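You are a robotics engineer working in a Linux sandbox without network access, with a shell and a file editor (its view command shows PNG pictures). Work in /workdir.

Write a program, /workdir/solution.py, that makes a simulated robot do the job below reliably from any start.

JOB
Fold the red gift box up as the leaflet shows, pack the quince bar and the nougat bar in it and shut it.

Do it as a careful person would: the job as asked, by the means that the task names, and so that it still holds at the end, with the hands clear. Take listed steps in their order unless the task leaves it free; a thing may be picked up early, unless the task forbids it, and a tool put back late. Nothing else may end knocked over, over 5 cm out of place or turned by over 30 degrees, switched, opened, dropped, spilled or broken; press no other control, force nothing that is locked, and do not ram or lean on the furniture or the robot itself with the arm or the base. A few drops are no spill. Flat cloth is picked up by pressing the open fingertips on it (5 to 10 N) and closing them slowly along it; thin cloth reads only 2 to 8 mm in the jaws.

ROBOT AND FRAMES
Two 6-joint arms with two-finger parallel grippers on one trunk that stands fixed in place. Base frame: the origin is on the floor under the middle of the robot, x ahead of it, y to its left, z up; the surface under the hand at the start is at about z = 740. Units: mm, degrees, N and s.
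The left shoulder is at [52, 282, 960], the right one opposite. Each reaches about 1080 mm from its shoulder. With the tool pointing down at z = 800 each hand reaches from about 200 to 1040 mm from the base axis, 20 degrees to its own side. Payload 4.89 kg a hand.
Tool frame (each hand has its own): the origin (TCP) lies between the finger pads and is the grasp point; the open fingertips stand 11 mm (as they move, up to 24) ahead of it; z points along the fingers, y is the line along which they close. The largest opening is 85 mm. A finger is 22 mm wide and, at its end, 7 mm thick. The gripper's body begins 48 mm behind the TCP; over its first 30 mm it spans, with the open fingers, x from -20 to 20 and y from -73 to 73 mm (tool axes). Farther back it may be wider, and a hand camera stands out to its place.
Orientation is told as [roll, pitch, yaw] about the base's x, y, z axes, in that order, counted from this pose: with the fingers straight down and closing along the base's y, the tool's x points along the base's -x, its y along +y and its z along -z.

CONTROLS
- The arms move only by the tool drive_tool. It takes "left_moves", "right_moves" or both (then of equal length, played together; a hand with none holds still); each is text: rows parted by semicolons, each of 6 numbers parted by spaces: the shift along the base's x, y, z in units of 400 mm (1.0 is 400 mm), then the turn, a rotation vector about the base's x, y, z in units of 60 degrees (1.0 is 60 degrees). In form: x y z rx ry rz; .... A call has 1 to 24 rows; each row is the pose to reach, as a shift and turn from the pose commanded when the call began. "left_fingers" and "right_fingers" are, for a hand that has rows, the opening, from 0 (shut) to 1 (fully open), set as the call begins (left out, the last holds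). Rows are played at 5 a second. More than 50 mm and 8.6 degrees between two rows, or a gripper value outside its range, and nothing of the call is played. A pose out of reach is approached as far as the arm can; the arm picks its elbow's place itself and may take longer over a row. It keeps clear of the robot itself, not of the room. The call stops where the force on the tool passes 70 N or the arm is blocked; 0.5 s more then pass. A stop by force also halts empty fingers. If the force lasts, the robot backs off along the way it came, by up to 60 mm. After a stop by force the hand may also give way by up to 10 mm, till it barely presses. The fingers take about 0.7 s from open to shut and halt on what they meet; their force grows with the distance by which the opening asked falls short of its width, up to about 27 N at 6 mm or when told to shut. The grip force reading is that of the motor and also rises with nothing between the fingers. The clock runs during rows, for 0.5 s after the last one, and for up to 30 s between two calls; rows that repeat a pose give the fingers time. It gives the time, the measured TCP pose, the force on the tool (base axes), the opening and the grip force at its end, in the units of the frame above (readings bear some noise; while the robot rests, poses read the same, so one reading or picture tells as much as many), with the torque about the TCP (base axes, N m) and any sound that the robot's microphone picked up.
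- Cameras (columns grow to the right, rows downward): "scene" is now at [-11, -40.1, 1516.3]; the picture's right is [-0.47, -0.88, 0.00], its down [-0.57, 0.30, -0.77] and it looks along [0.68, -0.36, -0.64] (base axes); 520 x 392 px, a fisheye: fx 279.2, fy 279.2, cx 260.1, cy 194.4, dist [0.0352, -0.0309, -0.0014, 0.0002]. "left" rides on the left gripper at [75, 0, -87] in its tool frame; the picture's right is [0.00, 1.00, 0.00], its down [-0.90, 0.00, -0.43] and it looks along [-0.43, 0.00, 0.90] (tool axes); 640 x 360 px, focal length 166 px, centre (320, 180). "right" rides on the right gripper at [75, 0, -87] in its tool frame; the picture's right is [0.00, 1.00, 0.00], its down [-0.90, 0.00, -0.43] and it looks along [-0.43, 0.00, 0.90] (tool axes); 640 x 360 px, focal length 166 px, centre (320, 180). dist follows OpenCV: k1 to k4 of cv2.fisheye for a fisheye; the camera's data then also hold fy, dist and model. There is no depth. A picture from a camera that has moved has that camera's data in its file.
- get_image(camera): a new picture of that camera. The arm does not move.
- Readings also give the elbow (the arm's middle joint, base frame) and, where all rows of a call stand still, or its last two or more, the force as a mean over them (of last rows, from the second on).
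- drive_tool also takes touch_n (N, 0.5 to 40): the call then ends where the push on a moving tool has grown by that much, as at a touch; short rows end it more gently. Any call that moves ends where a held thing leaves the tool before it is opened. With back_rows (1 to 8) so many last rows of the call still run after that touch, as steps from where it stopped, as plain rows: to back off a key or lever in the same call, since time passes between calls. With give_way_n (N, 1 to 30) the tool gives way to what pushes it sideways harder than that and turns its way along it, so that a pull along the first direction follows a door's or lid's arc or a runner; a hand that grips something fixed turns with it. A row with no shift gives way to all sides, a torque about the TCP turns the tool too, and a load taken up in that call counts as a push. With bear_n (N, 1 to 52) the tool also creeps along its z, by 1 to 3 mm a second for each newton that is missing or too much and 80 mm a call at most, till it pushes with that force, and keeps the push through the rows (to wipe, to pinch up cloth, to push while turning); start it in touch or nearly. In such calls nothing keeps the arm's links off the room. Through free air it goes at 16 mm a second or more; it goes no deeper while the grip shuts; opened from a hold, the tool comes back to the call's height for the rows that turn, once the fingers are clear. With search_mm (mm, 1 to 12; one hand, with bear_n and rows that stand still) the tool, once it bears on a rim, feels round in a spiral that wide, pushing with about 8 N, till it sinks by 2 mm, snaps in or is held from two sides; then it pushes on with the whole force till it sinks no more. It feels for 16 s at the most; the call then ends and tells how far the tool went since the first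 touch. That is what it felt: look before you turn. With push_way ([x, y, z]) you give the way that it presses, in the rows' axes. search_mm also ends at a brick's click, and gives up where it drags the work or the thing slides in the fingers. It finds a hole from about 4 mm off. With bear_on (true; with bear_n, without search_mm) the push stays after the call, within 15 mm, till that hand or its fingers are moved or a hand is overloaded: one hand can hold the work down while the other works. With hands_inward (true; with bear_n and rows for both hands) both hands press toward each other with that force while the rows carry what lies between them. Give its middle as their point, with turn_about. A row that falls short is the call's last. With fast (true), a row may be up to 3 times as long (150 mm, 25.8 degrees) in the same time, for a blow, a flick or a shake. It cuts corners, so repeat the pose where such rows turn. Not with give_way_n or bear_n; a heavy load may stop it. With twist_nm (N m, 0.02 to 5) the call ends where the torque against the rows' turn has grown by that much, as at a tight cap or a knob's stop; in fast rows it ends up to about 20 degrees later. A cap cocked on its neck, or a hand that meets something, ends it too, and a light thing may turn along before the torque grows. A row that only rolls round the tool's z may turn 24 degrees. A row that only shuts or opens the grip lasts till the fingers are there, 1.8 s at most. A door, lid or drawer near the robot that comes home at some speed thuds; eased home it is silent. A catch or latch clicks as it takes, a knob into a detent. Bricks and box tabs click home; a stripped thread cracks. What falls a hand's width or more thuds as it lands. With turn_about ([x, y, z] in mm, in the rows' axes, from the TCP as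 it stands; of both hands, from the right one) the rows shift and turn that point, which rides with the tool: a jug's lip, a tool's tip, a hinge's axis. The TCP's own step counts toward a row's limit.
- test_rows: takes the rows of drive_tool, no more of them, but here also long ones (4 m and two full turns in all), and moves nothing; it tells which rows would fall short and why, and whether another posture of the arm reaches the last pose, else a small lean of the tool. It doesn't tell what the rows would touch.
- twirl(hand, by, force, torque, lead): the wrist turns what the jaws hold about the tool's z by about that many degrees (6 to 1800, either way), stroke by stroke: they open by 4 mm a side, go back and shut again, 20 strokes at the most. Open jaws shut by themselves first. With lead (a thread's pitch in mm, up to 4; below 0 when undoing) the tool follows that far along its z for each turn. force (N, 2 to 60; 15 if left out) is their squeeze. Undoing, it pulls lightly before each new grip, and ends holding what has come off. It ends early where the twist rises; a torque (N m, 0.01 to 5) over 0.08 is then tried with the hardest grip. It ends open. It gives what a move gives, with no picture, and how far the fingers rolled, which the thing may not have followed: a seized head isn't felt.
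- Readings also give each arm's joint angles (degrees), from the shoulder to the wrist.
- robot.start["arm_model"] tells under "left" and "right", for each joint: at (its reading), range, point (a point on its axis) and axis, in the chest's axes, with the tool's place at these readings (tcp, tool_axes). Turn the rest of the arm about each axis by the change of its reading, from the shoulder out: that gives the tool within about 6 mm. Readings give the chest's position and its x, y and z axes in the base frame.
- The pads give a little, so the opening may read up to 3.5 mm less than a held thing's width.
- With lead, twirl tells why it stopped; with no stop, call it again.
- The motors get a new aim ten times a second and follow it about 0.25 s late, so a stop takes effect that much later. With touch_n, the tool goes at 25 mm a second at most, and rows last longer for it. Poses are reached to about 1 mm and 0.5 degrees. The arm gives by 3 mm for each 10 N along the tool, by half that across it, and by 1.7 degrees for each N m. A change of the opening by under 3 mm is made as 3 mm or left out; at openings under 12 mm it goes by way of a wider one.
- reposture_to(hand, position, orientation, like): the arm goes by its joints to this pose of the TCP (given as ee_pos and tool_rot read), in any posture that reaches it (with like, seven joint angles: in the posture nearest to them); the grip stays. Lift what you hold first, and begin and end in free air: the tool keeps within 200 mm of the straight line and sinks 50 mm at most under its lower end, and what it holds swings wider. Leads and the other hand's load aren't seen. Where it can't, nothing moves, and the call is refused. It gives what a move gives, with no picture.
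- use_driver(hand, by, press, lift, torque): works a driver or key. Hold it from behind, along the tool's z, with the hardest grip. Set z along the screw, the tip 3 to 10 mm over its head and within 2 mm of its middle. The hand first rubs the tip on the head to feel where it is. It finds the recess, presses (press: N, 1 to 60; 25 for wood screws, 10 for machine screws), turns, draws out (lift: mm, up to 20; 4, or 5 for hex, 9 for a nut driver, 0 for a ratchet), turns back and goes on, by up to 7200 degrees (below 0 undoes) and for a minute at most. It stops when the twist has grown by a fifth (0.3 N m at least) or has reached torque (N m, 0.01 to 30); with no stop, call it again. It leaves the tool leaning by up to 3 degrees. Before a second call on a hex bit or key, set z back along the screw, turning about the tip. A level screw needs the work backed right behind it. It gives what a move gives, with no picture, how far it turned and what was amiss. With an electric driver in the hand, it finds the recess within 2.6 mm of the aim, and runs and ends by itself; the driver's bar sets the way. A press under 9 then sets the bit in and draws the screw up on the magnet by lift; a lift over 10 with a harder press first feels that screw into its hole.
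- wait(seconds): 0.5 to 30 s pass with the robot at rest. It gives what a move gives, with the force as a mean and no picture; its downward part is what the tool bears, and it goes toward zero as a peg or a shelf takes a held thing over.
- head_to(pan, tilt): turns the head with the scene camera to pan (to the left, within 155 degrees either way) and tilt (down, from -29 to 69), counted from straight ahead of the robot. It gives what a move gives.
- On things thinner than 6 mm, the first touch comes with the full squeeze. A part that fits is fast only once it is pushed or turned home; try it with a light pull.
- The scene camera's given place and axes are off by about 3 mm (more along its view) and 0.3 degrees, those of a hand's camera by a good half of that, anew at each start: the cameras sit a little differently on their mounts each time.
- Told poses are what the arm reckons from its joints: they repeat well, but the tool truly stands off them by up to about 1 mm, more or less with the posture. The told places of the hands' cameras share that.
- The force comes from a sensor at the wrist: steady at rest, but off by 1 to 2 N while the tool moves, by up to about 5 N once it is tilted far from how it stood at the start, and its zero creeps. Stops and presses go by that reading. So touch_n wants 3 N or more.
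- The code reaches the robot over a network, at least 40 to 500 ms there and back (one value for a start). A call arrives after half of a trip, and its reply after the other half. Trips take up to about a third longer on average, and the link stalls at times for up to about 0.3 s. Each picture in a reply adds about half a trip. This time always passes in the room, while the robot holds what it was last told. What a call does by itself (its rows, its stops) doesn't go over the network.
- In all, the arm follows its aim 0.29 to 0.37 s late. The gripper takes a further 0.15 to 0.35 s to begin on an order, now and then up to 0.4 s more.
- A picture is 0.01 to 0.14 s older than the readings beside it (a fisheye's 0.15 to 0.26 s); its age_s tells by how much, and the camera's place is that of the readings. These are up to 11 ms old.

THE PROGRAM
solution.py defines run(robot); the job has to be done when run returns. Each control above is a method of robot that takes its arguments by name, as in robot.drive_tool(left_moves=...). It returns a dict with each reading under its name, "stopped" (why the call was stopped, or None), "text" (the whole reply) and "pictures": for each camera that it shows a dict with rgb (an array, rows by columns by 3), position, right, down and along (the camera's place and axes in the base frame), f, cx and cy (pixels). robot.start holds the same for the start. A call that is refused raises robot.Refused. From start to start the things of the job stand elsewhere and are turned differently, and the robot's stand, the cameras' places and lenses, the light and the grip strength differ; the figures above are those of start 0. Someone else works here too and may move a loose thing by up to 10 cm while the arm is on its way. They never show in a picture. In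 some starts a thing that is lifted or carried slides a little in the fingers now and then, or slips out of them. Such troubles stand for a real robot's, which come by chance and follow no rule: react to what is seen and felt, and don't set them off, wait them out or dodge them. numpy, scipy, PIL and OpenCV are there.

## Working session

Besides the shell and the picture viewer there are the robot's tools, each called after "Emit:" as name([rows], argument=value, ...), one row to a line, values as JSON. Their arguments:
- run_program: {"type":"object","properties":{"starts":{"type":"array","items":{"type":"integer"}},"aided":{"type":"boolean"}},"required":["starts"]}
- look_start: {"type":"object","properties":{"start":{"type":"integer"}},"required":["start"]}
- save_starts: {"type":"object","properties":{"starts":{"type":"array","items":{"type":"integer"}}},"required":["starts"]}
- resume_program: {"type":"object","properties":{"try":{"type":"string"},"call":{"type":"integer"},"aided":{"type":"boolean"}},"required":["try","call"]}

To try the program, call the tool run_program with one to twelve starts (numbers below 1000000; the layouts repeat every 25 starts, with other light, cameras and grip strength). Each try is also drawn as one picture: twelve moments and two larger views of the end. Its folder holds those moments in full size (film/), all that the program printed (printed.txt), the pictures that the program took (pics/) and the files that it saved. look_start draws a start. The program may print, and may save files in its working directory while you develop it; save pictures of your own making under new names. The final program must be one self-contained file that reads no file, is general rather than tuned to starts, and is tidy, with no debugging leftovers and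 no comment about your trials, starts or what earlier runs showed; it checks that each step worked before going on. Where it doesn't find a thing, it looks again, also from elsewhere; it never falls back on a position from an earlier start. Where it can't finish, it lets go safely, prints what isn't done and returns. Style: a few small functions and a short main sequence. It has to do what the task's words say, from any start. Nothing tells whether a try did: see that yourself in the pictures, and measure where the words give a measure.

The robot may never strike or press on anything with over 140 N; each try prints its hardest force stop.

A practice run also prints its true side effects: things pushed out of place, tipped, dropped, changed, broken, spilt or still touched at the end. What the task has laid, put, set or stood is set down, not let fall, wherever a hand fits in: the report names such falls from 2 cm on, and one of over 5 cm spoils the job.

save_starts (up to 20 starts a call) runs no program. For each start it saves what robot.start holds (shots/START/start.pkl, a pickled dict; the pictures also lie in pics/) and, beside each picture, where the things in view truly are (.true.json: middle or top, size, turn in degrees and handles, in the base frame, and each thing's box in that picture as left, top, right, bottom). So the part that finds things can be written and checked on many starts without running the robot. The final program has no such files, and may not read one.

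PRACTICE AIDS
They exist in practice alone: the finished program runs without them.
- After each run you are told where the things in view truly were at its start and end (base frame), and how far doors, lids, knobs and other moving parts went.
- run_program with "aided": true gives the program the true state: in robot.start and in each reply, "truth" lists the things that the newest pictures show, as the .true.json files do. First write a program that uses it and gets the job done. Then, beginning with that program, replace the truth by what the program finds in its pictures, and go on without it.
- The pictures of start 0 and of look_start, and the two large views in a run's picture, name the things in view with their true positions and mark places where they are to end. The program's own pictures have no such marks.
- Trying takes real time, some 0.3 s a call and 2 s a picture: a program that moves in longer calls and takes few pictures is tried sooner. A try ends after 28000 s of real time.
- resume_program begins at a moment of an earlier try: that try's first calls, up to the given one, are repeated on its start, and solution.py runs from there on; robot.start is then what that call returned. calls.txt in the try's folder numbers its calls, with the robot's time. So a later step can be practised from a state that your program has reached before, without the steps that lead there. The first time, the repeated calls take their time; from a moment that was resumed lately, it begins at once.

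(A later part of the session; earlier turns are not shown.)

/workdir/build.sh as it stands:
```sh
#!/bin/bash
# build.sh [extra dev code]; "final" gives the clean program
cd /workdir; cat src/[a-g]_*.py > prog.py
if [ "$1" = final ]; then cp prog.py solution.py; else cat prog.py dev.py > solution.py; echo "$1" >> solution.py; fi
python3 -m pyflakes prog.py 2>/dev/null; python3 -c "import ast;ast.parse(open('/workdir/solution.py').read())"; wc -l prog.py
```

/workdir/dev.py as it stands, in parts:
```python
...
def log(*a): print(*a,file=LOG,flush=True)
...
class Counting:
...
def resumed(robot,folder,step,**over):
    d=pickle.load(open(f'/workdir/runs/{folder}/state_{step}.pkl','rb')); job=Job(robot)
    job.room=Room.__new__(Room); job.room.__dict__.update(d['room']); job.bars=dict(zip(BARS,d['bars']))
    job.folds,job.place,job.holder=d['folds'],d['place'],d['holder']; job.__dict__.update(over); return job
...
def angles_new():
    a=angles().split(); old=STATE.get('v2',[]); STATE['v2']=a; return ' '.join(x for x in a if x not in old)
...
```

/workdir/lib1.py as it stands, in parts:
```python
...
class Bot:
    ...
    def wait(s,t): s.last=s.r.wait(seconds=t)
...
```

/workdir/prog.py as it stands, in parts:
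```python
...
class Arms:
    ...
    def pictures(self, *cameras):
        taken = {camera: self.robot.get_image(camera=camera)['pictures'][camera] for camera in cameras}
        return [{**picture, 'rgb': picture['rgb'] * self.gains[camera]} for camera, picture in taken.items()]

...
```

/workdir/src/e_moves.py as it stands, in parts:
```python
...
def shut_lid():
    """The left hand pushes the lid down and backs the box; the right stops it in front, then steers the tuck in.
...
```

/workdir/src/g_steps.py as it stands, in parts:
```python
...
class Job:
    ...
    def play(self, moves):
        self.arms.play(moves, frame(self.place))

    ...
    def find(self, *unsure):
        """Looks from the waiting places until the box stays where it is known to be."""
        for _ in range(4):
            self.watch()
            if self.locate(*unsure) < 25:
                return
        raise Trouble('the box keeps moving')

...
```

Emit:
run_program(starts=[130,133,134,135,139,143,149,125,127,128], aided=false)

```text
start 130: the program ran to its end; ended at 698 s after 317 calls; force stops 0; side effects: none; picture: runs/059_start130/film.png
truly, at the start (base frame, mm): red gift box middle [775.0, 216.0, 741.0], turned -46.0 degrees; quince bar middle [749.0, -221.0, 757.0], turned -17.0 degrees; red gift box inside top [778.0, 219.0, 742.0], turned -46.0 degrees; nougat bar middle [778.0, -142.0, 756.0], turned -24.0 degrees; red gift box left inner wall middle [647.0, 349.0, 741.0], turned to 0.0 degrees (shut 90.0, open 0.0); red gift box left wall top middle [669.0, 326.0, 741.0], turned to 0.0 degrees (shut 90.0, open 0.0); red gift box left outer wall middle [691.0, 303.0, 741.0], turned to -0.0 degrees (shut 90.0, open 0.0); red gift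 box left front ear middle [636.0, 239.0, 741.0], turned to -0.0 degrees (shut 90.0, open 0.0); red gift box left back ear middle [757.0, 356.0, 741.0], turned to 0.0 degrees (shut 90.0, open 0.0); red gift box left lid wing middle [826.0, 412.0, 741.0], turned to 0.0 degrees (shut 90.0, open 0.0); red gift box front wall middle [714.0, 157.0, 741.0], turned to 0.0 degrees (shut 90.0, open 0.0); red gift box back wall middle [837.0, 276.0, 741.0], turned to -0.0 degrees (shut 90.0, open 0.0); red gift box lid middle [898.0, 335.0, 741.0], turned to 0.0 degrees (shut 90.0, open 0.0)
truly, at the end (base frame, mm): red gift box right wall top middle [758.0, 134.0, 801.0], turned to 87.7 degrees (shut 90.0, open 0.0); red gift box left wall top middle [675.0, 291.0, 801.0], turned to 87.2 degrees (shut 90.0, open 0.0); red gift box right lid wing middle [754.0, 139.0, 776.0], turned to 91.2 degrees (shut 90.0, open 0.0); red gift box left lid wing middle [678.0, 285.0, 776.0], turned to 90.6 degrees (shut 90.0, open 0.0); red gift box right outer wall middle [759.0, 132.0, 771.0], turned to 89.6 degrees (shut 90.0, open 0.0); red gift box right inner wall middle [756.0, 136.0, 772.0], turned to 92.4 degrees (shut 90.0, open 0.0); red gift box left outer wall middle [674.0, 293.0, 771.0], turned to 89.6 degrees (shut 90.0, open 0.0); red gift box left inner wall middle [676.0, 289.0, 772.0], turned to 92.8 degrees (shut 90.0, open 0.0); red gift box lid middle [716.0, 212.0, 799.0], turned to 91.0 degrees (shut 90.0, open 0.0); red gift box front wall middle [666.0, 186.0, 771.0], turned to 89.3 degrees (shut 90.0, open 0.0); sweets board middle [763.0, -181.0, 744.0], turned -20.0 degrees
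truly, parts that move: red gift box left inner wall turns from 90 (shut) to 0 (open) degrees: 0 at the start, 0 to 107 on the way, 92.8 at the end; red gift box left wall top turns from 90 (shut) to 0 (open) degrees: 0 at the start, 0 to 103.1 on the way, 87.2 at the end; red gift box left outer wall turns from 90 (shut) to 0 (open) degrees: -0 at the start, -0 to 90.4 on the way, 89.6 at the end; red gift box left front ear turns from 90 (shut) to 0 (open) degrees: -0 at the start, -5.6 to 165.9 on the way, 89.5 at the end; red gift box left back ear turns from 90 (shut) to 0 (open) degrees: 0 at the start, -9.9 to 163.5 on the way, 89.5 at the end; red gift box left lid wing turns from 90 (shut) to 0 (open) degrees: 0 at the start, 0 to 172 on the way, 90.6 at the end; red gift box front wall turns from 90 (shut) to 0 (open) degrees: 0 at the start, -9.1 to 142.6 on the way, 89.3 at the end; red gift box back wall turns from 90 (shut) to 0 (open) degrees: -0 at the start, -1.5 to 147.3 on the way, 91.1 at the end
The box is folded, packed and shut.

start 133: the program ran to its end; ended at 797 s after 343 calls; force stops 0; side effects: none; picture: runs/059_start133/film.png
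truly, at the start (base frame, mm): red gift box middle [692.0, 79.0, 741.0], turned -53.0 degrees; quince bar middle [536.0, -91.0, 757.0], turned 37.0 degrees; red gift box inside top [696.0, 82.0, 742.0], turned -53.0 degrees; nougat bar middle [489.0, -21.0, 756.0], turned 30.0 degrees; red gift box left inner wall middle [582.0, 228.0, 741.0], turned to -0.0 degrees (shut 90.0, open 0.0); red gift box left back ear middle [693.0, 220.0, 741.0], turned to 0.0 degrees (shut 90.0, open 0.0); red gift box left wall top middle [601.0, 202.0, 741.0], turned to -0.0 degrees (shut 90.0, open 0.0); red gift box left outer wall middle [620.0, 176.0, 741.0], turned to -0.0 degrees (shut 90.0, open 0.0); red gift box left lid wing middle [768.0, 266.0, 741.0], turned to 0.0 degrees (shut 90.0, open 0.0); sweets board middle [512.0, -56.0, 744.0], turned 34.0 degrees; red gift box right front ear middle [692.0, -62.0, 741.0], turned to -0.0 degrees (shut 90.0, open 0.0); red gift box left front ear middle [557.0, 120.0, 741.0], turned to -0.0 degrees (shut 90.0, open 0.0); red gift box back wall middle [762.0, 131.0, 741.0], turned to -0.0 degrees (shut 90.0, open 0.0); red gift box lid middle [830.0, 181.0, 741.0], turned to 0.0 degrees (shut 90.0, open 0.0); red gift box front wall middle [624.0, 28.0, 741.0], turned to 0.0 degrees (shut 90.0, open 0.0); red gift box tuck flap middle [895.0, 230.0, 741.0], turned to -0.0 degrees (shut 90.0, open 0.0)
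truly, at the end (base frame, mm): red gift box right wall top middle [737.0, 131.0, 801.0], turned to 89.4 degrees (shut 90.0, open 0.0); red gift box left wall top middle [675.0, 298.0, 801.0], turned to 87.6 degrees (shut 90.0, open 0.0); red gift box right lid wing middle [733.0, 138.0, 776.0], turned to 93.2 degrees (shut 90.0, open 0.0); red gift box left lid wing middle [677.0, 291.0, 776.0], turned to 91.7 degrees (shut 90.0, open 0.0); red gift box right outer wall middle [738.0, 129.0, 771.0], turned to 89.6 degrees (shut 90.0, open 0.0); red gift box right inner wall middle [736.0, 133.0, 772.0], turned to 90.6 degrees (shut 90.0, open 0.0); red gift box left outer wall middle [675.0, 300.0, 771.0], turned to 89.6 degrees (shut 90.0, open 0.0); red gift box left inner wall middle [676.0, 295.0, 772.0], turned to 92.3 degrees (shut 90.0, open 0.0); red gift box lid middle [706.0, 214.0, 799.0], turned to 91.0 degrees (shut 90.0, open 0.0); red gift box front wall middle [653.0, 195.0, 771.0], turned to 89.3 degrees (shut 90.0, open 0.0); sweets board middle [512.0, -56.0, 744.0], turned 34.0 degrees
truly, parts that move: red gift box left inner wall turns from 90 (shut) to 0 (open) degrees: -0 at the start, -0 to 103.4 on the way, 92.3 at the end; red gift box left back ear turns from 90 (shut) to 0 (open) degrees: 0 at the start, -9.5 to 164.2 on the way, 89.5 at the end; red gift box left wall top turns from 90 (shut) to 0 (open) degrees: -0 at the start, -0 to 103.4 on the way, 87.6 at the end; red gift box left outer wall turns from 90 (shut) to 0 (open) degrees: -0 at the start, -0 to 90.4 on the way, 89.6 at the end; red gift box left lid wing turns from 90 (shut) to 0 (open) degrees: 0 at the start, 0 to 172 on the way, 91.7 at the end; red gift box right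 front ear turns from 90 (shut) to 0 (open) degrees: -0 at the start, -6.8 to 165.5 on the way, 89.5 at the end; red gift box left front ear turns from 90 (shut) to 0 (open) degrees: -0 at the start, -6.7 to 163.3 on the way, 89.5 at the end; red gift box back wall turns from 90 (shut) to 0 (open) degrees: -0 at the start, -1.8 to 147.2 on the way, 91.1 at the end
The box is folded, packed and shut.

start 134: the program ran to its end; ended at 819 s after 370 calls; force stops 0; side effects: none; picture: runs/059_start134/film.png
truly, at the start (base frame, mm): red gift box middle [820.0, 145.0, 741.0], turned -12.0 degrees; quince bar middle [545.0, -23.0, 757.0], turned 114.0 degrees; red gift box inside top [821.0, 149.0, 742.0], turned -12.0 degrees; nougat bar middle [467.0, -53.0, 756.0], turned 107.0 degrees; red gift box left lid wing middle [754.0, 336.0, 741.0], turned to 0.0 degrees (shut 90.0, open 0.0); red gift box left back ear middle [727.0, 252.0, 741.0], turned to 0.0 degrees (shut 90.0, open 0.0); red gift box left inner wall middle [639.0, 184.0, 741.0], turned to 0.0 degrees (shut 90.0, open 0.0); red gift box left wall top middle [670.0, 177.0, 741.0], turned to 0.0 degrees (shut 90.0, open 0.0); red gift box left outer wall middle [702.0, 171.0, 741.0], turned to -0.0 degrees (shut 90.0, open 0.0); red gift box lid middle [856.0, 313.0, 741.0], turned to 0.0 degrees (shut 90.0, open 0.0); red gift box tuck flap middle [873.0, 393.0, 741.0], turned to -0.0 degrees (shut 90.0, open 0.0); red gift box back wall middle [838.0, 230.0, 741.0], turned to -0.0 degrees (shut 90.0, open 0.0); sweets board middle [506.0, -38.0, 744.0], turned 111.0 degrees; red gift box left front ear middle [692.0, 86.0, 741.0], turned to -0.0 degrees (shut 90.0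, open 0.0)
truly, at the end (base frame, mm): red gift box left wall top middle [650.0, 245.0, 801.0], turned to 90.3 degrees (shut 90.0, open 0.0); red gift box right wall top middle [700.0, 74.0, 801.0], turned to 88.6 degrees (shut 90.0, open 0.0); red gift box left lid wing middle [652.0, 239.0, 776.0], turned to 90.5 degrees (shut 90.0, open 0.0); red gift box right lid wing middle [698.0, 80.0, 776.0], turned to 90.5 degrees (shut 90.0, open 0.0); red gift box left outer wall middle [650.0, 247.0, 771.0], turned to 89.6 degrees (shut 90.0, open 0.0); red gift box left inner wall middle [651.0, 242.0, 771.0], turned to 89.6 degrees (shut 90.0, open 0.0); red gift box right outer wall middle [700.0, 72.0, 771.0], turned to 89.6 degrees (shut 90.0, open 0.0); red gift box right inner wall middle [699.0, 77.0, 772.0], turned to 90.7 degrees (shut 90.0, open 0.0); red gift box lid middle [675.0, 160.0, 799.0], turned to 91.3 degrees (shut 90.0, open 0.0); red gift box front wall middle [621.0, 144.0, 771.0], turned to 89.4 degrees (shut 90.0, open 0.0); sweets board middle [506.0, -38.0, 744.0], turned 111.0 degrees
truly, parts that move: red gift box left lid wing turns from 90 (shut) to 0 (open) degrees: 0 at the start, 0 to 172 on the way, 90.5 at the end; red gift box left back ear turns from 90 (shut) to 0 (open) degrees: 0 at the start, -17.2 to 163.3 on the way, 89.5 at the end; red gift box left inner wall turns from 90 (shut) to 0 (open) degrees: 0 at the start, 0 to 103.7 on the way, 89.6 at the end; red gift box left wall top turns from 90 (shut) to 0 (open) degrees: 0 at the start, 0 to 103.3 on the way, 90.3 at the end; red gift box left outer wall turns from 90 (shut) to 0 (open) degrees: -0 at the start, -0 to 90.4 on the way, 89.6 at the end; red gift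 box lid turns from 90 (shut) to 0 (open) degrees: 0 at the start, -10 to 91.3 on the way, 91.3 at the end; red gift box tuck flap turns from 90 (shut) to 0 (open) degrees: -0 at the start, -0.9 to 121.1 on the way, 88.3 at the end; red gift box back wall turns from 90 (shut) to 0 (open) degrees: -0 at the start, -1.8 to 151.5 on the way, 90.9 at the end
The box is folded, packed and shut.

start 135: the program ran to its end; ended at 1013 s after 436 calls; force stops 1, the hardest at 70 N; side effects: none; picture: runs/059_start135/film.png
truly, at the start (base frame, mm): red gift box middle [775.0, -39.0, 741.0], turned -139.0 degrees; quince bar middle [548.0, -236.0, 757.0], turned -137.0 degrees; red gift box inside top [777.0, -42.0, 742.0], turned -139.0 degrees; nougat bar middle [602.0, -301.0, 756.0], turned -144.0 degrees; sweets board middle [575.0, -268.0, 744.0], turned -140.0 degrees; red gift box right inner wall middle [635.0, -160.0, 741.0], turned to 0.0 degrees (shut 90.0, open 0.0); red gift box right front ear middle [634.0, -49.0, 741.0], turned to -0.0 degrees (shut 90.0, open 0.0); red gift box front wall middle [718.0, 26.0, 741.0], turned to 0.0 degrees (shut 90.0, open 0.0); red gift box right wall top middle [659.0, -139.0, 741.0], turned to 0.0 degrees (shut 90.0, open 0.0); red gift box right outer wall middle [683.0, -118.0, 741.0], turned to -0.0 degrees (shut 90.0, open 0.0); red gift box right back ear middle [745.0, -177.0, 741.0], turned to 0.0 degrees (shut 90.0, open 0.0); red gift box left front ear middle [804.0, 99.0, 741.0], turned to -0.0 degrees (shut 90.0, open 0.0); red gift box right lid wing middle [809.0, -237.0, 741.0], turned to 0.0 degrees (shut 90.0, open 0.0); red gift box left outer wall middle [866.0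, 41.0, 741.0], turned to -0.0 degrees (shut 90.0, open 0.0)
truly, at the end (base frame, mm): red gift box left wall top middle [684.0, 172.0, 801.0], turned to 90.6 degrees (shut 90.0, open 0.0); red gift box right wall top middle [805.0, 42.0, 801.0], turned to 87.6 degrees (shut 90.0, open 0.0); red gift box left lid wing middle [688.0, 166.0, 776.0], turned to 91.8 degrees (shut 90.0, open 0.0); red gift box right lid wing middle [800.0, 47.0, 776.0], turned to 91.2 degrees (shut 90.0, open 0.0); red gift box left outer wall middle [682.0, 173.0, 771.0], turned to 89.6 degrees (shut 90.0, open 0.0); red gift box left inner wall middle [686.0, 170.0, 771.0], turned to 88.7 degrees (shut 90.0, open 0.0); red gift box right outer wall middle [807.0, 41.0, 771.0], turned to 89.6 degrees (shut 90.0, open 0.0); red gift box right inner wall middle [803.0, 44.0, 772.0], turned to 91.8 degrees (shut 90.0, open 0.0); red gift box lid middle [745.0, 107.0, 799.0], turned to 91.2 degrees (shut 90.0, open 0.0); red gift box front wall middle [704.0, 68.0, 771.0], turned to 89.4 degrees (shut 90.0, open 0.0); sweets board middle [575.0, -268.0, 744.0], turned -140.0 degrees; gift box leaflet middle [1101.0, -259.0, 873.0], turned -125.0 degrees
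truly, parts that move: red gift box right inner wall turns from 90 (shut) to 0 (open) degrees: 0 at the start, 0 to 101.8 on the way, 91.8 at the end; red gift box right front ear turns from 90 (shut) to 0 (open) degrees: -0 at the start, -8.8 to 162.9 on the way, 89.5 at the end; red gift box front wall turns from 90 (shut) to 0 (open) degrees: 0 at the start, -10.7 to 145.1 on the way, 89.4 at the end; red gift box right wall top turns from 90 (shut) to 0 (open) degrees: 0 at the start, 0 to 103.4 on the way, 87.6 at the end; red gift box right outer wall turns from 90 (shut) to 0 (open) degrees: -0 at the start, -0 to 90.4 on the way, 89.6 at the end; red gift box right back ear turns from 90 (shut) to 0 (open) degrees: 0 at the start, -20 to 161.6 on the way, 89.5 at the end; red gift box left front ear turns from 90 (shut) to 0 (open) degrees: -0 at the start, -8.8 to 165.7 on the way, 89.5 at the end; red gift box right lid wing turns from 90 (shut) to 0 (open) degrees: 0 at the start, 0 to 172 on the way, 91.2 at the end
Trying to fold the right wing: stopped in row 9 (left hand): the force on the tool passed its limit at 70 N (the readings are from after the stop); the commanded pose is now the measured one.
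Trying to shut the lid: the lid does not stay shut.
Trying to shut the lid: the lid does not stay shut.
Trying to shut the lid: the lid does not stay shut.
Trying to shut the lid: the lid does not stay shut.
Trying to shut the lid: the lid does not stay shut.
Not done: shut the lid

start 139: the program ran to its end; ended at 788 s after 362 calls; force stops 0; side effects: none; picture: runs/059_start139/film.png
truly, at the start (base frame, mm): red gift box middle [780.0, 149.0, 741.0], turned 63.0 degrees; quince bar middle [588.0, -153.0, 757.0], turned 147.0 degrees; red gift box inside top [776.0, 151.0, 742.0], turned 63.0 degrees; nougat bar middle [539.0, -221.0, 756.0], turned 140.0 degrees; sweets board middle [564.0, -187.0, 744.0], turned 144.0 degrees; red gift box tuck flap middle [554.0, 262.0, 741.0], turned to -0.0 degrees (shut 90.0, open 0.0); red gift box left lid wing middle [579.0, 132.0, 741.0], turned to 0.0 degrees (shut 90.0, open 0.0); red gift box lid middle [627.0, 226.0, 741.0], turned to -0.0 degrees (shut 90.0, open 0.0); red gift box left back ear middle [654.0, 86.0, 741.0], turned to 0.0 degrees (shut 90.0, open 0.0); red gift box back wall middle [703.0, 188.0, 741.0], turned to -0.0 degrees (shut 90.0, open 0.0); red gift box right lid wing middle [673.0, 320.0, 741.0], turned to 0.0 degrees (shut 90.0, open 0.0); red gift box left inner wall middle [697.0, -17.0, 741.0], turned to 0.0 degrees (shut 90.0, open 0.0); red gift box right back ear middle [755.0, 288.0, 741.0], turned to 0.0 degrees (shut 90.0, open 0.0); red gift box left outer wall middle [726.0, 41.0, 741.0], turned to -0.0 degrees (shut 90.0, open 0.0); red gift box left wall top middle [711.0, 12.0, 741.0], turned to 0.0 degrees (shut 90.0, open 0.0); red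 gift box right outer wall middle [834.0, 257.0, 741.0], turned to -0.0 degrees (shut 90.0, open 0.0)
truly, at the end (base frame, mm): red gift box left wall top middle [657.0, 230.0, 801.0], turned to 89.7 degrees (shut 90.0, open 0.0); red gift box right wall top middle [699.0, 58.0, 801.0], turned to 88.3 degrees (shut 90.0, open 0.0); red gift box left lid wing middle [658.0, 223.0, 776.0], turned to 91.1 degrees (shut 90.0, open 0.0); red gift box right lid wing middle [697.0, 64.0, 776.0], turned to 90.3 degrees (shut 90.0, open 0.0); red gift box left outer wall middle [656.0, 232.0, 771.0], turned to 89.6 degrees (shut 90.0, open 0.0); red gift box left inner wall middle [657.0, 228.0, 772.0], turned to 90.2 degrees (shut 90.0, open 0.0); red gift box right outer wall middle [700.0, 56.0, 771.0], turned to 89.6 degrees (shut 90.0, open 0.0); red gift box right inner wall middle [698.0, 61.0, 772.0], turned to 91.0 degrees (shut 90.0, open 0.0); red gift box lid middle [678.0, 144.0, 799.0], turned to 91.0 degrees (shut 90.0, open 0.0); red gift box front wall middle [623.0, 131.0, 771.0], turned to 89.2 degrees (shut 90.0, open 0.0); sweets board middle [564.0, -187.0, 744.0], turned 144.0 degrees
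truly, parts that move: red gift box tuck flap turns from 90 (shut) to 0 (open) degrees: -0 at the start, -0.1 to 116.5 on the way, 88.6 at the end; red gift box left lid wing turns from 90 (shut) to 0 (open) degrees: 0 at the start, 0 to 172 on the way, 91.1 at the end; red gift box lid turns from 90 (shut) to 0 (open) degrees: -0 at the start, -1.8 to 91 on the way, 91 at the end; red gift box left back ear turns from 90 (shut) to 0 (open) degrees: 0 at the start, -7.7 to 163.4 on the way, 89.5 at the end; red gift box back wall turns from 90 (shut) to 0 (open) degrees: -0 at the start, -1.6 to 146.1 on the way, 91.2 at the end; red gift box right lid wing turns from 90 (shut) to 0 (open) degrees: 0 at the start, -0.1 to 172 on the way, 90.3 at the end; red gift box left inner wall turns from 90 (shut) to 0 (open) degrees: 0 at the start, 0 to 108.6 on the way, 90.2 at the end; red gift box right back ear turns from 90 (shut) to 0 (open) degrees: 0 at the start, -19.5 to 161 on the way, 89.5 at the end
The box is folded, packed and shut.

start 143: the program ran to its end; ended at 864 s after 367 calls; force stops 0; side effects: none; picture: runs/059_start143/film.png
truly, at the start (base frame, mm): red gift box middle [803.0, 122.0, 741.0], turned -137.0 degrees; quince bar middle [624.0, -208.0, 757.0], turned 7.0 degrees; red gift box inside top [806.0, 119.0, 742.0], turned -137.0 degrees; nougat bar middle [618.0, -125.0, 756.0], turned 0.0 degrees; sweets board middle [621.0, -166.0, 744.0], turned 4.0 degrees; red gift box right front ear middle [663.0, 107.0, 741.0], turned to -0.0 degrees (shut 90.0, open 0.0); red gift box front wall middle [745.0, 185.0, 741.0], turned to 0.0 degrees (shut 90.0, open 0.0); red gift box right wall top middle [691.0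, 17.0, 741.0], turned to 0.0 degrees (shut 90.0, open 0.0); red gift box right outer wall middle [715.0, 40.0, 741.0], turned to -0.0 degrees (shut 90.0, open 0.0); red gift box right inner wall middle [668.0, -4.0, 741.0], turned to 0.0 degrees (shut 90.0, open 0.0); red gift box left front ear middle [828.0, 261.0, 741.0], turned to -0.0 degrees (shut 90.0, open 0.0); red gift box right lid wing middle [844.0, -76.0, 741.0], turned to 0.0 degrees (shut 90.0, open 0.0)
truly, at the end (base frame, mm): red gift box right wall top middle [780.0, 72.0, 801.0], turned to 88.7 degrees (shut 90.0, open 0.0); red gift box left wall top middle [684.0, 221.0, 801.0], turned to 91.1 degrees (shut 90.0, open 0.0); red gift box left lid wing middle [687.0, 215.0, 776.0], turned to 91.8 degrees (shut 90.0, open 0.0); red gift box right lid wing middle [775.0, 77.0, 776.0], turned to 91.7 degrees (shut 90.0, open 0.0); red gift box left outer wall middle [683.0, 223.0, 771.0], turned to 89.6 degrees (shut 90.0, open 0.0); red gift box right outer wall middle [781.0, 70.0, 771.0], turned to 89.6 degrees (shut 90.0, open 0.0); red gift box left inner wall middle [686.0, 219.0, 771.0], turned to 88.6 degrees (shut 90.0, open 0.0); red gift box right inner wall middle [778.0, 74.0, 772.0], turned to 90.8 degrees (shut 90.0, open 0.0); red gift box lid middle [732.0, 146.0, 799.0], turned to 90.9 degrees (shut 90.0, open 0.0); red gift box front wall middle [685.0, 116.0, 771.0], turned to 89.2 degrees (shut 90.0, open 0.0); sweets board middle [621.0, -166.0, 744.0], turned 4.0 degrees; gift box leaflet middle [1095.0, -187.0, 873.0], turned -144.0 degrees
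truly, parts that move: red gift box right front ear turns from 90 (shut) to 0 (open) degrees: -0 at the start, -8.9 to 163.3 on the way, 89.5 at the end; red gift box front wall turns from 90 (shut) to 0 (open) degrees: 0 at the start, -13.1 to 145.1 on the way, 89.2 at the end; red gift box right wall top turns from 90 (shut) to 0 (open) degrees: 0 at the start, 0 to 102.8 on the way, 88.7 at the end; red gift box right outer wall turns from 90 (shut) to 0 (open) degrees: -0 at the start, -0 to 90.4 on the way, 89.6 at the end; red gift box right inner wall turns from 90 (shut) to 0 (open) degrees: 0 at the start, 0 to 106.7 on the way, 90.8 at the end; red gift box left front ear turns from 90 (shut) to 0 (open) degrees: -0 at the start, -8.9 to 165.1 on the way, 89.5 at the end; red gift box right lid wing turns from 90 (shut) to 0 (open) degrees: 0 at the start, -0.1 to 172 on the way, 91.7 at the end; red gift box right back ear turns from 90 (shut) to 0 (open) degrees: 0 at the start, -18.4 to 163.1 on the way, 89.5 at the end
The box is folded, packed and shut.

start 149: the program ran to its end; ended at 759 s after 346 calls; force stops 0; side effects: none; picture: runs/059_start149/film.png
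truly, at the start (base frame, mm): red gift box middle [778.0, 44.0, 741.0], turned -23.0 degrees; quince bar middle [587.0, -235.0, 757.0], turned -21.0 degrees; red gift box inside top [779.0, 48.0, 742.0], turned -23.0 degrees; nougat bar middle [621.0, -158.0, 756.0], turned -28.0 degrees; red gift box left inner wall middle [607.0, 115.0, 741.0], turned to 0.0 degrees (shut 90.0, open 0.0); red gift box left wall top middle [636.0, 103.0, 741.0], turned to 0.0 degrees (shut 90.0, open 0.0); red gift box left outer wall middle [666.0, 91.0, 741.0], turned to -0.0 degrees (shut 90.0, open 0.0); red gift box left back ear middle [706.0, 165.0, 741.0], turned to 0.0 degrees (shut 90.0, open 0.0); red gift box left front ear middle [641.0, 10.0, 741.0], turned to -0.0 degrees (shut 90.0, open 0.0); red gift box left lid wing middle [747.0, 243.0, 741.0], turned to 0.0 degrees (shut 90.0, open 0.0); sweets board middle [604.0, -197.0, 744.0], turned -24.0 degrees; red gift box back wall middle [811.0, 123.0, 741.0], turned to -0.0 degrees (shut 90.0, open 0.0); red gift box front wall middle [745.0, -35.0, 741.0], turned to 0.0 degrees (shut 90.0, open 0.0); red gift box lid middle [844.0, 202.0, 741.0], turned to 0.0 degrees (shut 90.0, open 0.0); red gift box tuck flap middle [875.0, 277.0, 741.0], turned to -0.0 degrees (shut 90.0, open 0.0); red gift box right back ear middle [915.0, 78.0, 741.0], turned to 0.0 degrees (shut 90.0, open 0.0)
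truly, at the end (base frame, mm): red gift box left wall top middle [661.0, 215.0, 801.0], turned to 89.8 degrees (shut 90.0, open 0.0); red gift box right wall top middle [724.0, 49.0, 801.0], turned to 90.4 degrees (shut 90.0, open 0.0); red gift box left lid wing middle [663.0, 209.0, 776.0], turned to 91.7 degrees (shut 90.0, open 0.0); red gift box right lid wing middle [721.0, 55.0, 776.0], turned to 91.0 degrees (shut 90.0, open 0.0); red gift box left outer wall middle [660.0, 217.0, 771.0], turned to 89.6 degrees (shut 90.0, open 0.0); red gift box left inner wall middle [662.0, 213.0, 772.0], turned to 90.1 degrees (shut 90.0, open 0.0); red gift box right outer wall middle [725.0, 47.0, 771.0], turned to 89.6 degrees (shut 90.0, open 0.0); red gift box right inner wall middle [723.0, 52.0, 771.0], turned to 89.7 degrees (shut 90.0, open 0.0); red gift box lid middle [692.0, 132.0, 799.0], turned to 90.9 degrees (shut 90.0, open 0.0); red gift box front wall middle [640.0, 112.0, 771.0], turned to 89.2 degrees (shut 90.0, open 0.0); sweets board middle [604.0, -197.0, 744.0], turned -24.0 degrees
truly, parts that move: red gift box left inner wall turns from 90 (shut) to 0 (open) degrees: 0 at the start, -0.2 to 103.2 on the way, 90.1 at the end; red gift box left wall top turns from 90 (shut) to 0 (open) degrees: 0 at the start, -0.1 to 102.8 on the way, 89.8 at the end; red gift box left outer wall turns from 90 (shut) to 0 (open) degrees: -0 at the start, -0 to 90.4 on the way, 89.6 at the end; red gift box left back ear turns from 90 (shut) to 0 (open) degrees: 0 at the start, -7.9 to 163.8 on the way, 89.5 at the end; red gift box left front ear turns from 90 (shut) to 0 (open) degrees: -0 at the start, -6.3 to 162.8 on the way, 89.5 at the end; red gift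 box left lid wing turns from 90 (shut) to 0 (open) degrees: 0 at the start, -0.3 to 172 on the way, 91.7 at the end; red gift box back wall turns from 90 (shut) to 0 (open) degrees: -0 at the start, -1.5 to 146.2 on the way, 91.2 at the end; red gift box front wall turns from 90 (shut) to 0 (open) degrees: 0 at the start, -9.5 to 143.7 on the way, 89.2 at the end
The box is folded, packed and shut.

start 125: the program ran to its end; ended at 786 s after 346 calls; force stops 0; side effects: none; picture: runs/059_start125/film.png
truly, at the start (base frame, mm): red gift box middle [759.0, 97.0, 741.0], turned -157.0 degrees; quince bar middle [460.0, -170.0, 757.0], turned -148.0 degrees; red gift box inside top [761.0, 94.0, 742.0], turned -157.0 degrees; nougat bar middle [501.0, -243.0, 756.0], turned -155.0 degrees; sweets board middle [480.0, -206.0, 744.0], turned -151.0 degrees; red gift box right front ear middle [622.0, 130.0, 741.0], turned to -0.0 degrees (shut 90.0, open 0.0); red gift box right inner wall middle [589.0, 24.0, 741.0], turned to 0.0 degrees (shut 90.0, open 0.0); red gift box right wall top middle [619.0, 37.0, 741.0], turned to 0.0 degrees (shut 90.0, open 0.0); red gift box right outer wall middle [648.0, 49.0, 741.0], turned to -0.0 degrees (shut 90.0, open 0.0); red gift box front wall middle [725.0, 176.0, 741.0], turned to 0.0 degrees (shut 90.0, open 0.0); red gift box right lid wing middle [731.0, -103.0, 741.0], turned to 0.0 degrees (shut 90.0, open 0.0); red gift box right back ear middle [689.0, -25.0, 741.0], turned to 0.0 degrees (shut 90.0, open 0.0); red gift box back wall middle [793.0, 18.0, 741.0], turned to -0.0 degrees (shut 90.0, open 0.0); red gift box left front ear middle [830.0, 220.0, 741.0], turned to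 -0.0 degrees (shut 90.0, open 0.0)
truly, at the end (base frame, mm): red gift box left wall top middle [610.0, 126.0, 801.0], turned to 89.9 degrees (shut 90.0, open 0.0); red gift box right wall top middle [626.0, -50.0, 801.0], turned to 90.3 degrees (shut 90.0, open 0.0); red gift box left lid wing middle [610.0, 120.0, 776.0], turned to 91.3 degrees (shut 90.0, open 0.0); red gift box right lid wing middle [624.0, -44.0, 776.0], turned to 91.4 degrees (shut 90.0, open 0.0); red gift box left outer wall middle [610.0, 129.0, 771.0], turned to 89.6 degrees (shut 90.0, open 0.0); red gift box right outer wall middle [626.0, -53.0, 771.0], turned to 89.6 degrees (shut 90.0, open 0.0); red gift box left inner wall middle [610.0, 124.0, 772.0], turned to 90.0 degrees (shut 90.0, open 0.0); red gift box right inner wall middle [625.0, -48.0, 771.0], turned to 89.7 degrees (shut 90.0, open 0.0); red gift box lid middle [618.0, 38.0, 799.0], turned to 91.1 degrees (shut 90.0, open 0.0); red gift box front wall middle [562.0, 33.0, 771.0], turned to 89.3 degrees (shut 90.0, open 0.0); sweets board middle [480.0, -206.0, 744.0], turned -151.0 degrees
truly, parts that move: red gift box right front ear turns from 90 (shut) to 0 (open) degrees: -0 at the start, -6.9 to 163 on the way, 89.5 at the end; red gift box right inner wall turns from 90 (shut) to 0 (open) degrees: 0 at the start, 0 to 108.4 on the way, 89.7 at the end; red gift box right wall top turns from 90 (shut) to 0 (open) degrees: 0 at the start, 0 to 103.6 on the way, 90.3 at the end; red gift box right outer wall turns from 90 (shut) to 0 (open) degrees: -0 at the start, -0.1 to 90.4 on the way, 89.6 at the end; red gift box front wall turns from 90 (shut) to 0 (open) degrees: 0 at the start, -11.9 to 144.1 on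 the way, 89.3 at the end; red gift box right lid wing turns from 90 (shut) to 0 (open) degrees: 0 at the start, 0 to 172 on the way, 91.4 at the end; red gift box right back ear turns from 90 (shut) to 0 (open) degrees: 0 at the start, -22 to 163.3 on the way, 89.5 at the end; red gift box back wall turns from 90 (shut) to 0 (open) degrees: -0 at the start, -1.7 to 147 on the way, 91.1 at the end
Trying to pack the quince bar: the quince bar is not in the hand.
The box is folded, packed and shut.

start 127: the program ran to its end; ended at 696 s after 312 calls; force stops 0; side effects: none; picture: runs/059_start127/film.png
truly, at the start (base frame, mm): red gift box middle [707.0, 56.0, 741.0], turned -102.0 degrees; quince bar middle [464.0, -151.0, 757.0], turned 179.0 degrees; red gift box inside top [711.0, 55.0, 742.0], turned -102.0 degrees; nougat bar middle [458.0, -235.0, 756.0], turned 172.0 degrees; red gift box left wall top middle [740.0, 206.0, 741.0], turned to 0.0 degrees (shut 90.0, open 0.0); red gift box left inner wall middle [747.0, 237.0, 741.0], turned to 0.0 degrees (shut 90.0, open 0.0); red gift box left outer wall middle [734.0, 174.0, 741.0], turned to -0.0 degrees (shut 90.0, open 0.0); red gift box left front ear middle [649.0, 184.0, 741.0], turned to -0.0 degrees (shut 90.0, open 0.0); red gift box left back ear middle [814.0, 148.0, 741.0], turned to 0.0 degrees (shut 90.0, open 0.0); red gift box front wall middle [624.0, 74.0, 741.0], turned to 0.0 degrees (shut 90.0, open 0.0); red gift box back wall middle [792.0, 37.0, 741.0], turned to -0.0 degrees (shut 90.0, open 0.0); red gift box left lid wing middle [898.0, 121.0, 741.0], turned to 0.0 degrees (shut 90.0, open 0.0); red gift box lid middle [874.0, 19.0, 741.0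], turned to -0.0 degrees (shut 90.0, open 0.0); red gift box right front ear middle [601.0, -36.0, 741.0], turned to -0.0 degrees (shut 90.0, open 0.0); red gift box right inner wall middle [668.0, -125.0, 741.0], turned to 0.0 degrees (shut 90.0, open 0.0); sweets board middle [461.0, -193.0, 744.0], turned 176.0 degrees
truly, at the end (base frame, mm): red gift box middle [649.0, 61.0, 741.0], turned -75.0 degrees; quince bar middle [639.0, 88.0, 751.0], turned -162.0 degrees; red gift box left wall top middle [626.0, 146.0, 801.0], turned to 89.6 degrees (shut 90.0, open 0.0); red gift box right wall top middle [672.0, -25.0, 801.0], turned to 87.8 degrees (shut 90.0, open 0.0); red gift box left lid wing middle [626.0, 140.0, 785.0], turned to 91.0 degrees (shut 90.0, open 0.0); red gift box right lid wing middle [669.0, -19.0, 785.0], turned to 91.2 degrees (shut 90.0, open 0.0); red gift box tuck flap middle [598.0, 47.0, 787.0], turned to 94.3 degrees (shut 90.0, open 0.0); red gift box left outer wall middle [626.0, 149.0, 771.0], turned to 89.5 degrees (shut 90.0, open 0.0); red gift box right outer wall middle [672.0, -27.0, 771.0], turned to 89.6 degrees (shut 90.0, open 0.0); red gift box lid middle [651.0, 61.0, 807.0], turned to 84.2 degrees (shut 90.0, open 0.0); red gift box front wall middle [595.0, 46.0, 771.0], turned to 89.6 degrees (shut 90.0, open 0.0); sweets board middle [461.0, -193.0, 744.0], turned 176.0 degrees
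truly, parts that move: red gift box left wall top turns from 90 (shut) to 0 (open) degrees: 0 at the start, 0 to 96.4 on the way, 89.6 at the end; red gift box left inner wall turns from 90 (shut) to 0 (open) degrees: 0 at the start, 0 to 107.4 on the way, 89.7 at the end; red gift box left outer wall turns from 90 (shut) to 0 (open) degrees: -0 at the start, -0 to 90.4 on the way, 89.5 at the end; red gift box left front ear turns from 90 (shut) to 0 (open) degrees: -0 at the start, -9.5 to 164.8 on the way, 89.5 at the end; red gift box left back ear turns from 90 (shut) to 0 (open) degrees: 0 at the start, -0.4 to 163.2 on the way, 89.5 at the end; red gift box front wall turns from 90 (shut) to 0 (open) degrees: 0 at the start, -16.2 to 145.4 on the way, 89.6 at the end; red gift box back wall turns from 90 (shut) to 0 (open) degrees: -0 at the start, -1.8 to 145 on the way, 89.1 at the end; red gift box left lid wing turns from 90 (shut) to 0 (open) degrees: 0 at the start, 0 to 172 on the way, 91 at the end
The box is folded, packed and shut.

start 128: the program ran to its end; ended at 794 s after 348 calls; force stops 0; side effects: none; picture: runs/059_start128/film.png
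truly, at the start (base frame, mm): red gift box middle [691.0, 93.0, 741.0], turned -160.0 degrees; quince bar middle [472.0, -175.0, 757.0], turned 49.0 degrees; red gift box inside top [693.0, 90.0, 742.0], turned -160.0 degrees; nougat bar middle [412.0, -116.0, 756.0], turned 42.0 degrees; red gift box front wall middle [662.0, 174.0, 741.0], turned to 0.0 degrees (shut 90.0, open 0.0); red gift box right front ear middle [556.0, 133.0, 741.0], turned to -0.0 degrees (shut 90.0, open 0.0); red gift box left front ear middle [768.0, 212.0, 741.0], turned to -0.0 degrees (shut 90.0, open 0.0); red gift box right outer wall middle [578.0, 51.0, 741.0], turned to -0.0 degrees (shut 90.0, open 0.0); red gift box right wall top middle [548.0, 40.0, 741.0], turned to 0.0 degrees (shut 90.0, open 0.0); red gift box right inner wall middle [518.0, 29.0, 741.0], turned to 0.0 degrees (shut 90.0, open 0.0); red gift box left outer wall middle [805.0, 136.0, 741.0], turned to -0.0 degrees (shut 90.0, open 0.0); red gift box right lid wing middle [653.0, -105.0, 741.0], turned to 0.0 degrees (shut 90.0, open 0.0); red gift box left wall top middle [835.0, 147.0, 741.0], turned to 0.0 degrees (shut 90.0, open 0.0); sweets board middle [442.0, -146.0, 744.0], turned 46.0 degrees; red gift box tuck flap middle [780.0, -143.0, 741.0], turned to -0.0 degrees (shut 90.0, open 0.0); red gift box back wall middle [721.0, 13.0, 741.0], turned to -0.0 degrees (shut 90.0, open 0.0)
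truly, at the end (base frame, mm): red gift box left wall top middle [629.0, 175.0, 801.0], turned to 87.7 degrees (shut 90.0, open 0.0); red gift box right wall top middle [671.0, 2.0, 801.0], turned to 90.1 degrees (shut 90.0, open 0.0); red gift box left lid wing middle [630.0, 168.0, 776.0], turned to 90.3 degrees (shut 90.0, open 0.0); red gift box right lid wing middle [669.0, 9.0, 776.0], turned to 91.3 degrees (shut 90.0, open 0.0); red gift box right outer wall middle [672.0, 0.0, 771.0], turned to 89.6 degrees (shut 90.0, open 0.0); red gift box left outer wall middle [628.0, 177.0, 771.0], turned to 89.6 degrees (shut 90.0, open 0.0); red gift box left inner wall middle [630.0, 172.0, 772.0], turned to 92.1 degrees (shut 90.0, open 0.0); red gift box right inner wall middle [671.0, 5.0, 772.0], turned to 90.0 degrees (shut 90.0, open 0.0); red gift box lid middle [650.0, 89.0, 799.0], turned to 90.9 degrees (shut 90.0, open 0.0); red gift box front wall middle [595.0, 75.0, 771.0], turned to 89.2 degrees (shut 90.0, open 0.0); sweets board middle [442.0, -146.0, 744.0], turned 46.0 degrees
truly, parts that move: red gift box front wall turns from 90 (shut) to 0 (open) degrees: 0 at the start, -9.1 to 144.8 on the way, 89.2 at the end; red gift box right front ear turns from 90 (shut) to 0 (open) degrees: -0 at the start, -8.2 to 164.4 on the way, 89.5 at the end; red gift box left front ear turns from 90 (shut) to 0 (open) degrees: -0 at the start, -8.2 to 164.6 on the way, 89.5 at the end; red gift box right outer wall turns from 90 (shut) to 0 (open) degrees: -0 at the start, -0 to 90.4 on the way, 89.6 at the end; red gift box right wall top turns from 90 (shut) to 0 (open) degrees: 0 at the start, 0 to 103.6 on the way, 90.1 at the end; red gift box right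 inner wall turns from 90 (shut) to 0 (open) degrees: 0 at the start, 0 to 106.4 on the way, 90 at the end; red gift box left outer wall turns from 90 (shut) to 0 (open) degrees: -0 at the start, -0 to 90.4 on the way, 89.6 at the end; red gift box right lid wing turns from 90 (shut) to 0 (open) degrees: 0 at the start, 0 to 172 on the way, 91.3 at the end
Trying to pack the nougat bar: the nougat bar is not in the hand.
The box is folded, packed and shut.
```

```bash
cd /workdir; cat lg.sh mont.py; W=200 ./lg.sh 059 127 | tail -32; echo; W=200 ./lg.sh 059 135 | sed -n '/#11/,$p' | head -60; ls runs/059_start127/pics | tail -4; ls runs/059_start135/pics | tail -4; ls runs/059_start127/film
```

```text
#!/bin/bash
# lg.sh RUN START [from-pattern]
f=$(ls -d runs/$1_start$2)/log.txt
awk -v p="${3:-.}" '$0~p{on=1} on' $f | grep -v "plan_stroke" | sed -E 's/; the commanded pose is now the measured one//; s/ +/ /g; s/\[ /[/g; s/\. / /g' | awk '/^ measure/{printf "%s;",$0; next}{print}' | cut -c1-${W:-200}
import sys,glob,cv2,numpy as np
# usage: mont.py run pattern cols scale [x0 x1 y0 y1] 
run=sorted(glob.glob(f'runs/{sys.argv[1]}*'))[-1]; fs=sorted(glob.glob(f'{run}/pics/{sys.argv[2]}.png'))
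fs=[f for f in fs if '/000_' not in f]
cols=int(sys.argv[3]); sc=float(sys.argv[4]); ims=[]
if len(sys.argv)>9: fs=eval('fs['+sys.argv[9]+']')
for f in fs:
    im=cv2.imread(f)
    if len(sys.argv)>8: x0,x1,y0,y1=map(int,sys.argv[5:9]); im=im[y0:y1,x0:x1]
    im=cv2.resize(im,None,fx=sc,fy=sc,interpolation=cv2.INTER_CUBIC); cv2.putText(im,f.split('/')[-1][:-4],(3,14),0,.5,(255,255,0),1); ims.append(im)
H=max(i.shape[0] for i in ims);W=max(i.shape[1] for i in ims)
ims=[cv2.copyMakeBorder(i,0,H-i.shape[0],0,W-i.shape[1],0) for i in ims]
while len(ims)%cols: ims.append(ims[0]*0)
cv2.imwrite('v/a.png',np.vstack([np.hstack(ims[i:i+cols]) for i in range(0,len(ims),cols)]))
 measure ('back', 86); t408 held q0.20 err None 
 t415 at [679 109 -86.] moved 3 q0.37 err None 
 plan_bench [678.5 108.5 -86.5] 35
 >> 458.9 heard: click, click
#8 place the box for packing call 197
 plan_bench [678.5 108.5 -86.5] 61
#9 pack the quince bar call 199
 t472 at [682 110 -86.] moved 4 q0.34 err None 
 see_bar quince bar [466.6 -151.4 -0.2] [] w 85.2
 see_bar quince bar [683.4 137 3.7] [] w 46.5
 t498 at [680 111 -86.] moved 4 q0.30 err None 
#10 pack the nougat bar call 218
 t503 at [683 110 -86.] moved 4 q0.36 err None 
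 see_bar nougat bar [460.3 -236 -7.1] [] w 85.2
 see_bar nougat bar [687.9 80.9 4.5] [] w 42.0
 t531 at [680 110 -86.] moved 3 q0.32 err None 
#11 fold the tuck flap call 237
 t535 at [683 110 -86.] moved 3 q0.37 err None 
 plan_bench [682.7 110.1 -106.2] 28
 t555 at [687 111 -106.] moved 5 q0.36 err None 
 measure share 0.04;#12 fold the left wing call 260
 plan_bench [687.1 110.7 -105.8] 57
 measure share 0.0;#13 fold the right wing call 266
 t605 at [691 111 -106.] moved 4 q0.31 err None 
 plan_bench [691.4 110.6 -105.8] 57
 measure share 0.0;#14 place the box for shutting call 279
 plan_bench [641.4 60.6 -75.8] 37
 t640 at [646 58 -75.] moved 6 q0.32 err None 
#15 shut the lid call 290
 t653 at [650 59 -75.] moved 4 q0.32 err None 
 t693 at [652 60 -75.] moved 2 q0.36 err None 
 measure share 0.0; measure share 0.0;

#11 fold the tuck flap call 253
 t593 at [736 94 -76.] moved 3 q0.37 err None 
 plan_bench [761.5 119 -95.9] 15
 t613 at [763 119 -96.] moved 2 q0.36 err None 
 measure share 0.06;#12 fold the left wing call 276
 plan_bench [763.2 119.2 -96.1] 51
 measure share 0.0;#13 fold the right wing call 282
 t669 at [765 119 -97.] moved 3 q0.35 err None 
 plan_bench [765.3 118.9 -96.8] 68
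 >> 684.5 stopped in row 9 (left hand): the force on the tool passed its limit at 70 N (the readings are from after the stop)
TROUBLE Trouble('stopped in row 9 (left hand): the force on the tool passed its limit at 70 N (the readings are from after the stop)') call 291
#13 fold the right wing call 294
 t694 at [769 128 -96.] moved 10 q0.35 err None 
 plan_bench [769.2 128.1 -96.4] 68
 measure share 0.0;#14 place the box for shutting call 305
 plan_bench [744.2 103.1 -46.4] 38
 t732 at [747 105 -46.] moved 3 q0.33 err None 
#15 shut the lid call 316
 t746 at [748 106 -46.] moved 2 q0.34 err None 
 t790 at [749 106 -47.] moved 2 q0.35 err None 
 measure share 0.47;TROUBLE Trouble('the lid does not stay shut') call 337
#15 shut the lid call 340
 t800 at [748 106 -47.] moved 1 q0.35 err None 
 t844 at [749 106 -47.] moved 1 q0.36 err None 
 measure share 0.53;TROUBLE Trouble('the lid does not stay shut') call 361
#15 shut the lid call 364
 t854 at [748 106 -47.] moved 1 q0.35 err None 
 t897 at [749 106 -47.] moved 1 q0.35 err None 
 measure share 0.53;TROUBLE Trouble('the lid does not stay shut') call 385
#15 shut the lid call 388
 t907 at [749 106 -47.] moved 0 q0.35 err None 
 t951 at [749 106 -47.] moved 1 q0.35 err None 
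 measure share 0.47;TROUBLE Trouble('the lid does not stay shut') call 409
#15 shut the lid call 412
 t961 at [749 106 -47.] moved 1 q0.35 err None 
 t1004 at [748 106 -47.] moved 1 q0.35 err None 
 measure share 0.47;TROUBLE Trouble('the lid does not stay shut') call 433
356_right.json
356_right.png
357_left.json
357_left.png
484_right.json
484_right.png
485_right.json
485_right.png
00_0s.png
01_32s.png
02_66s.png
03_95s.png
04_126s.png
05_164s.png
06_222s.png
07_284s.png
08_352s.png
09_436s.png
10_570s.png
11_696s.png
```

View /workdir/runs/059_start127/film.png

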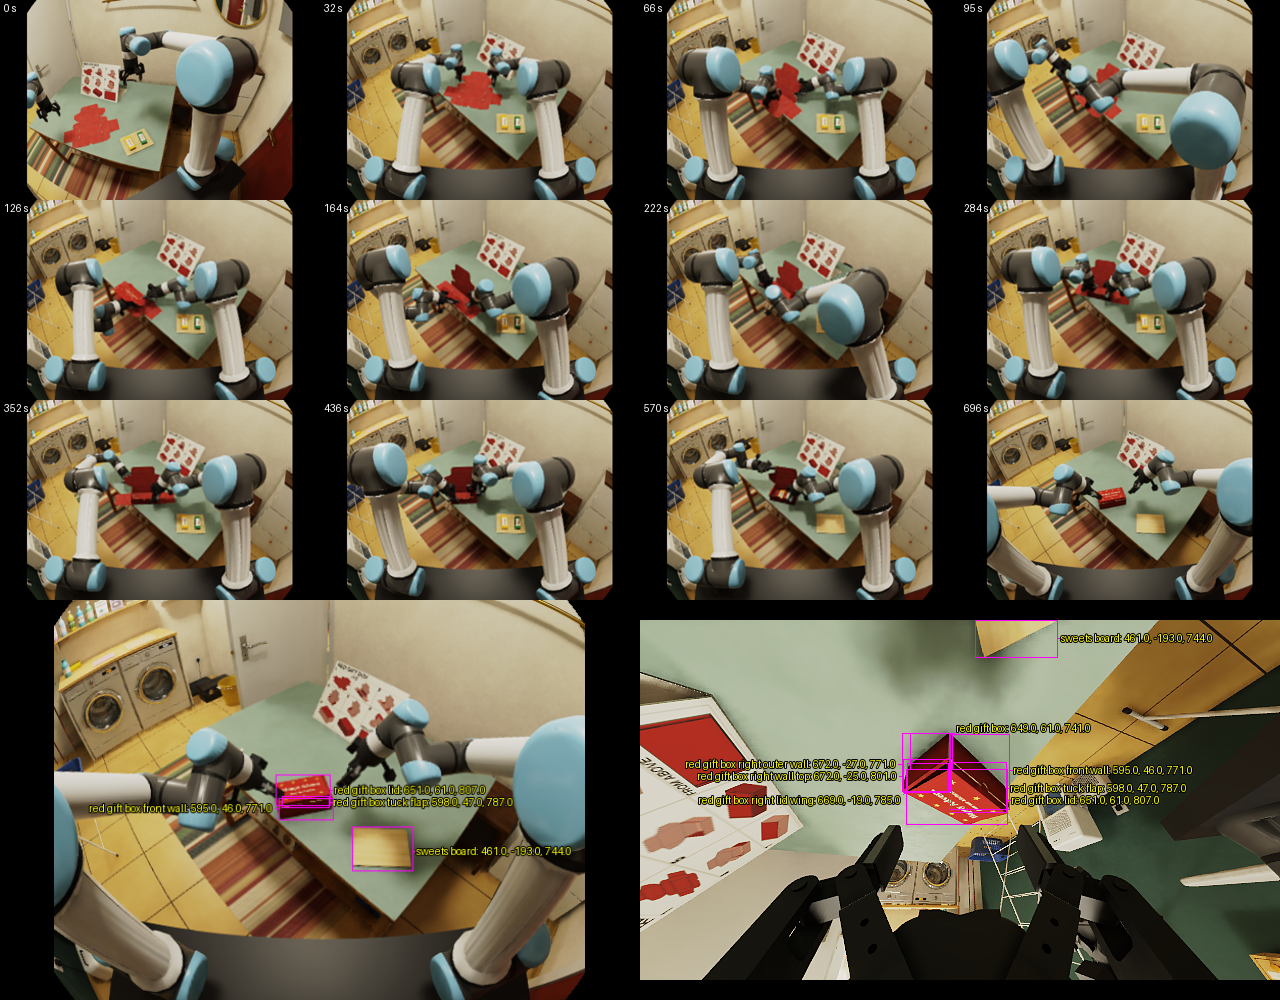

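```bash
cd /workdir; cat > e11.py <<'EOF'
VERBOSE=True
def run(robot):
    job=resumed(Counting(robot),'059_start127',14)
    job.find(); job.folds.update({'lid': 90, 'tuck': 90})
    for m in shut_lid():
        job.play([m]); job.arms.pictures('scene'); job.arms.pictures('right'); log('   F',angles_new())
    for i in range(3):
        job.arms.robot.wait(seconds=5); job.arms.pictures('right'); log('   W',angles_new())
EOF
./build.sh "$(cat e11.py)"; python3 - <<'EOF'
import cv2,glob,numpy as np
rows=[]
for s in (127,135,130):
    fs=sorted(glob.glob(f'/workdir/runs/059_start{s}/pics/*.png'))
    l=[f for f in fs if 'left' in f][-1]; r=[f for f in fs if 'right' in f][-1]
    rows.append(np.hstack([cv2.resize(cv2.imread(f)[60:260,200:440],None,fx=2.2,fy=1.6,interpolation=cv2.INTER_CUBIC) for f in(l,r)]))
cv2.imwrite('/workdir/v/a.png',np.vstack(rows))
EOF
```

```text
1339 prog.py
```

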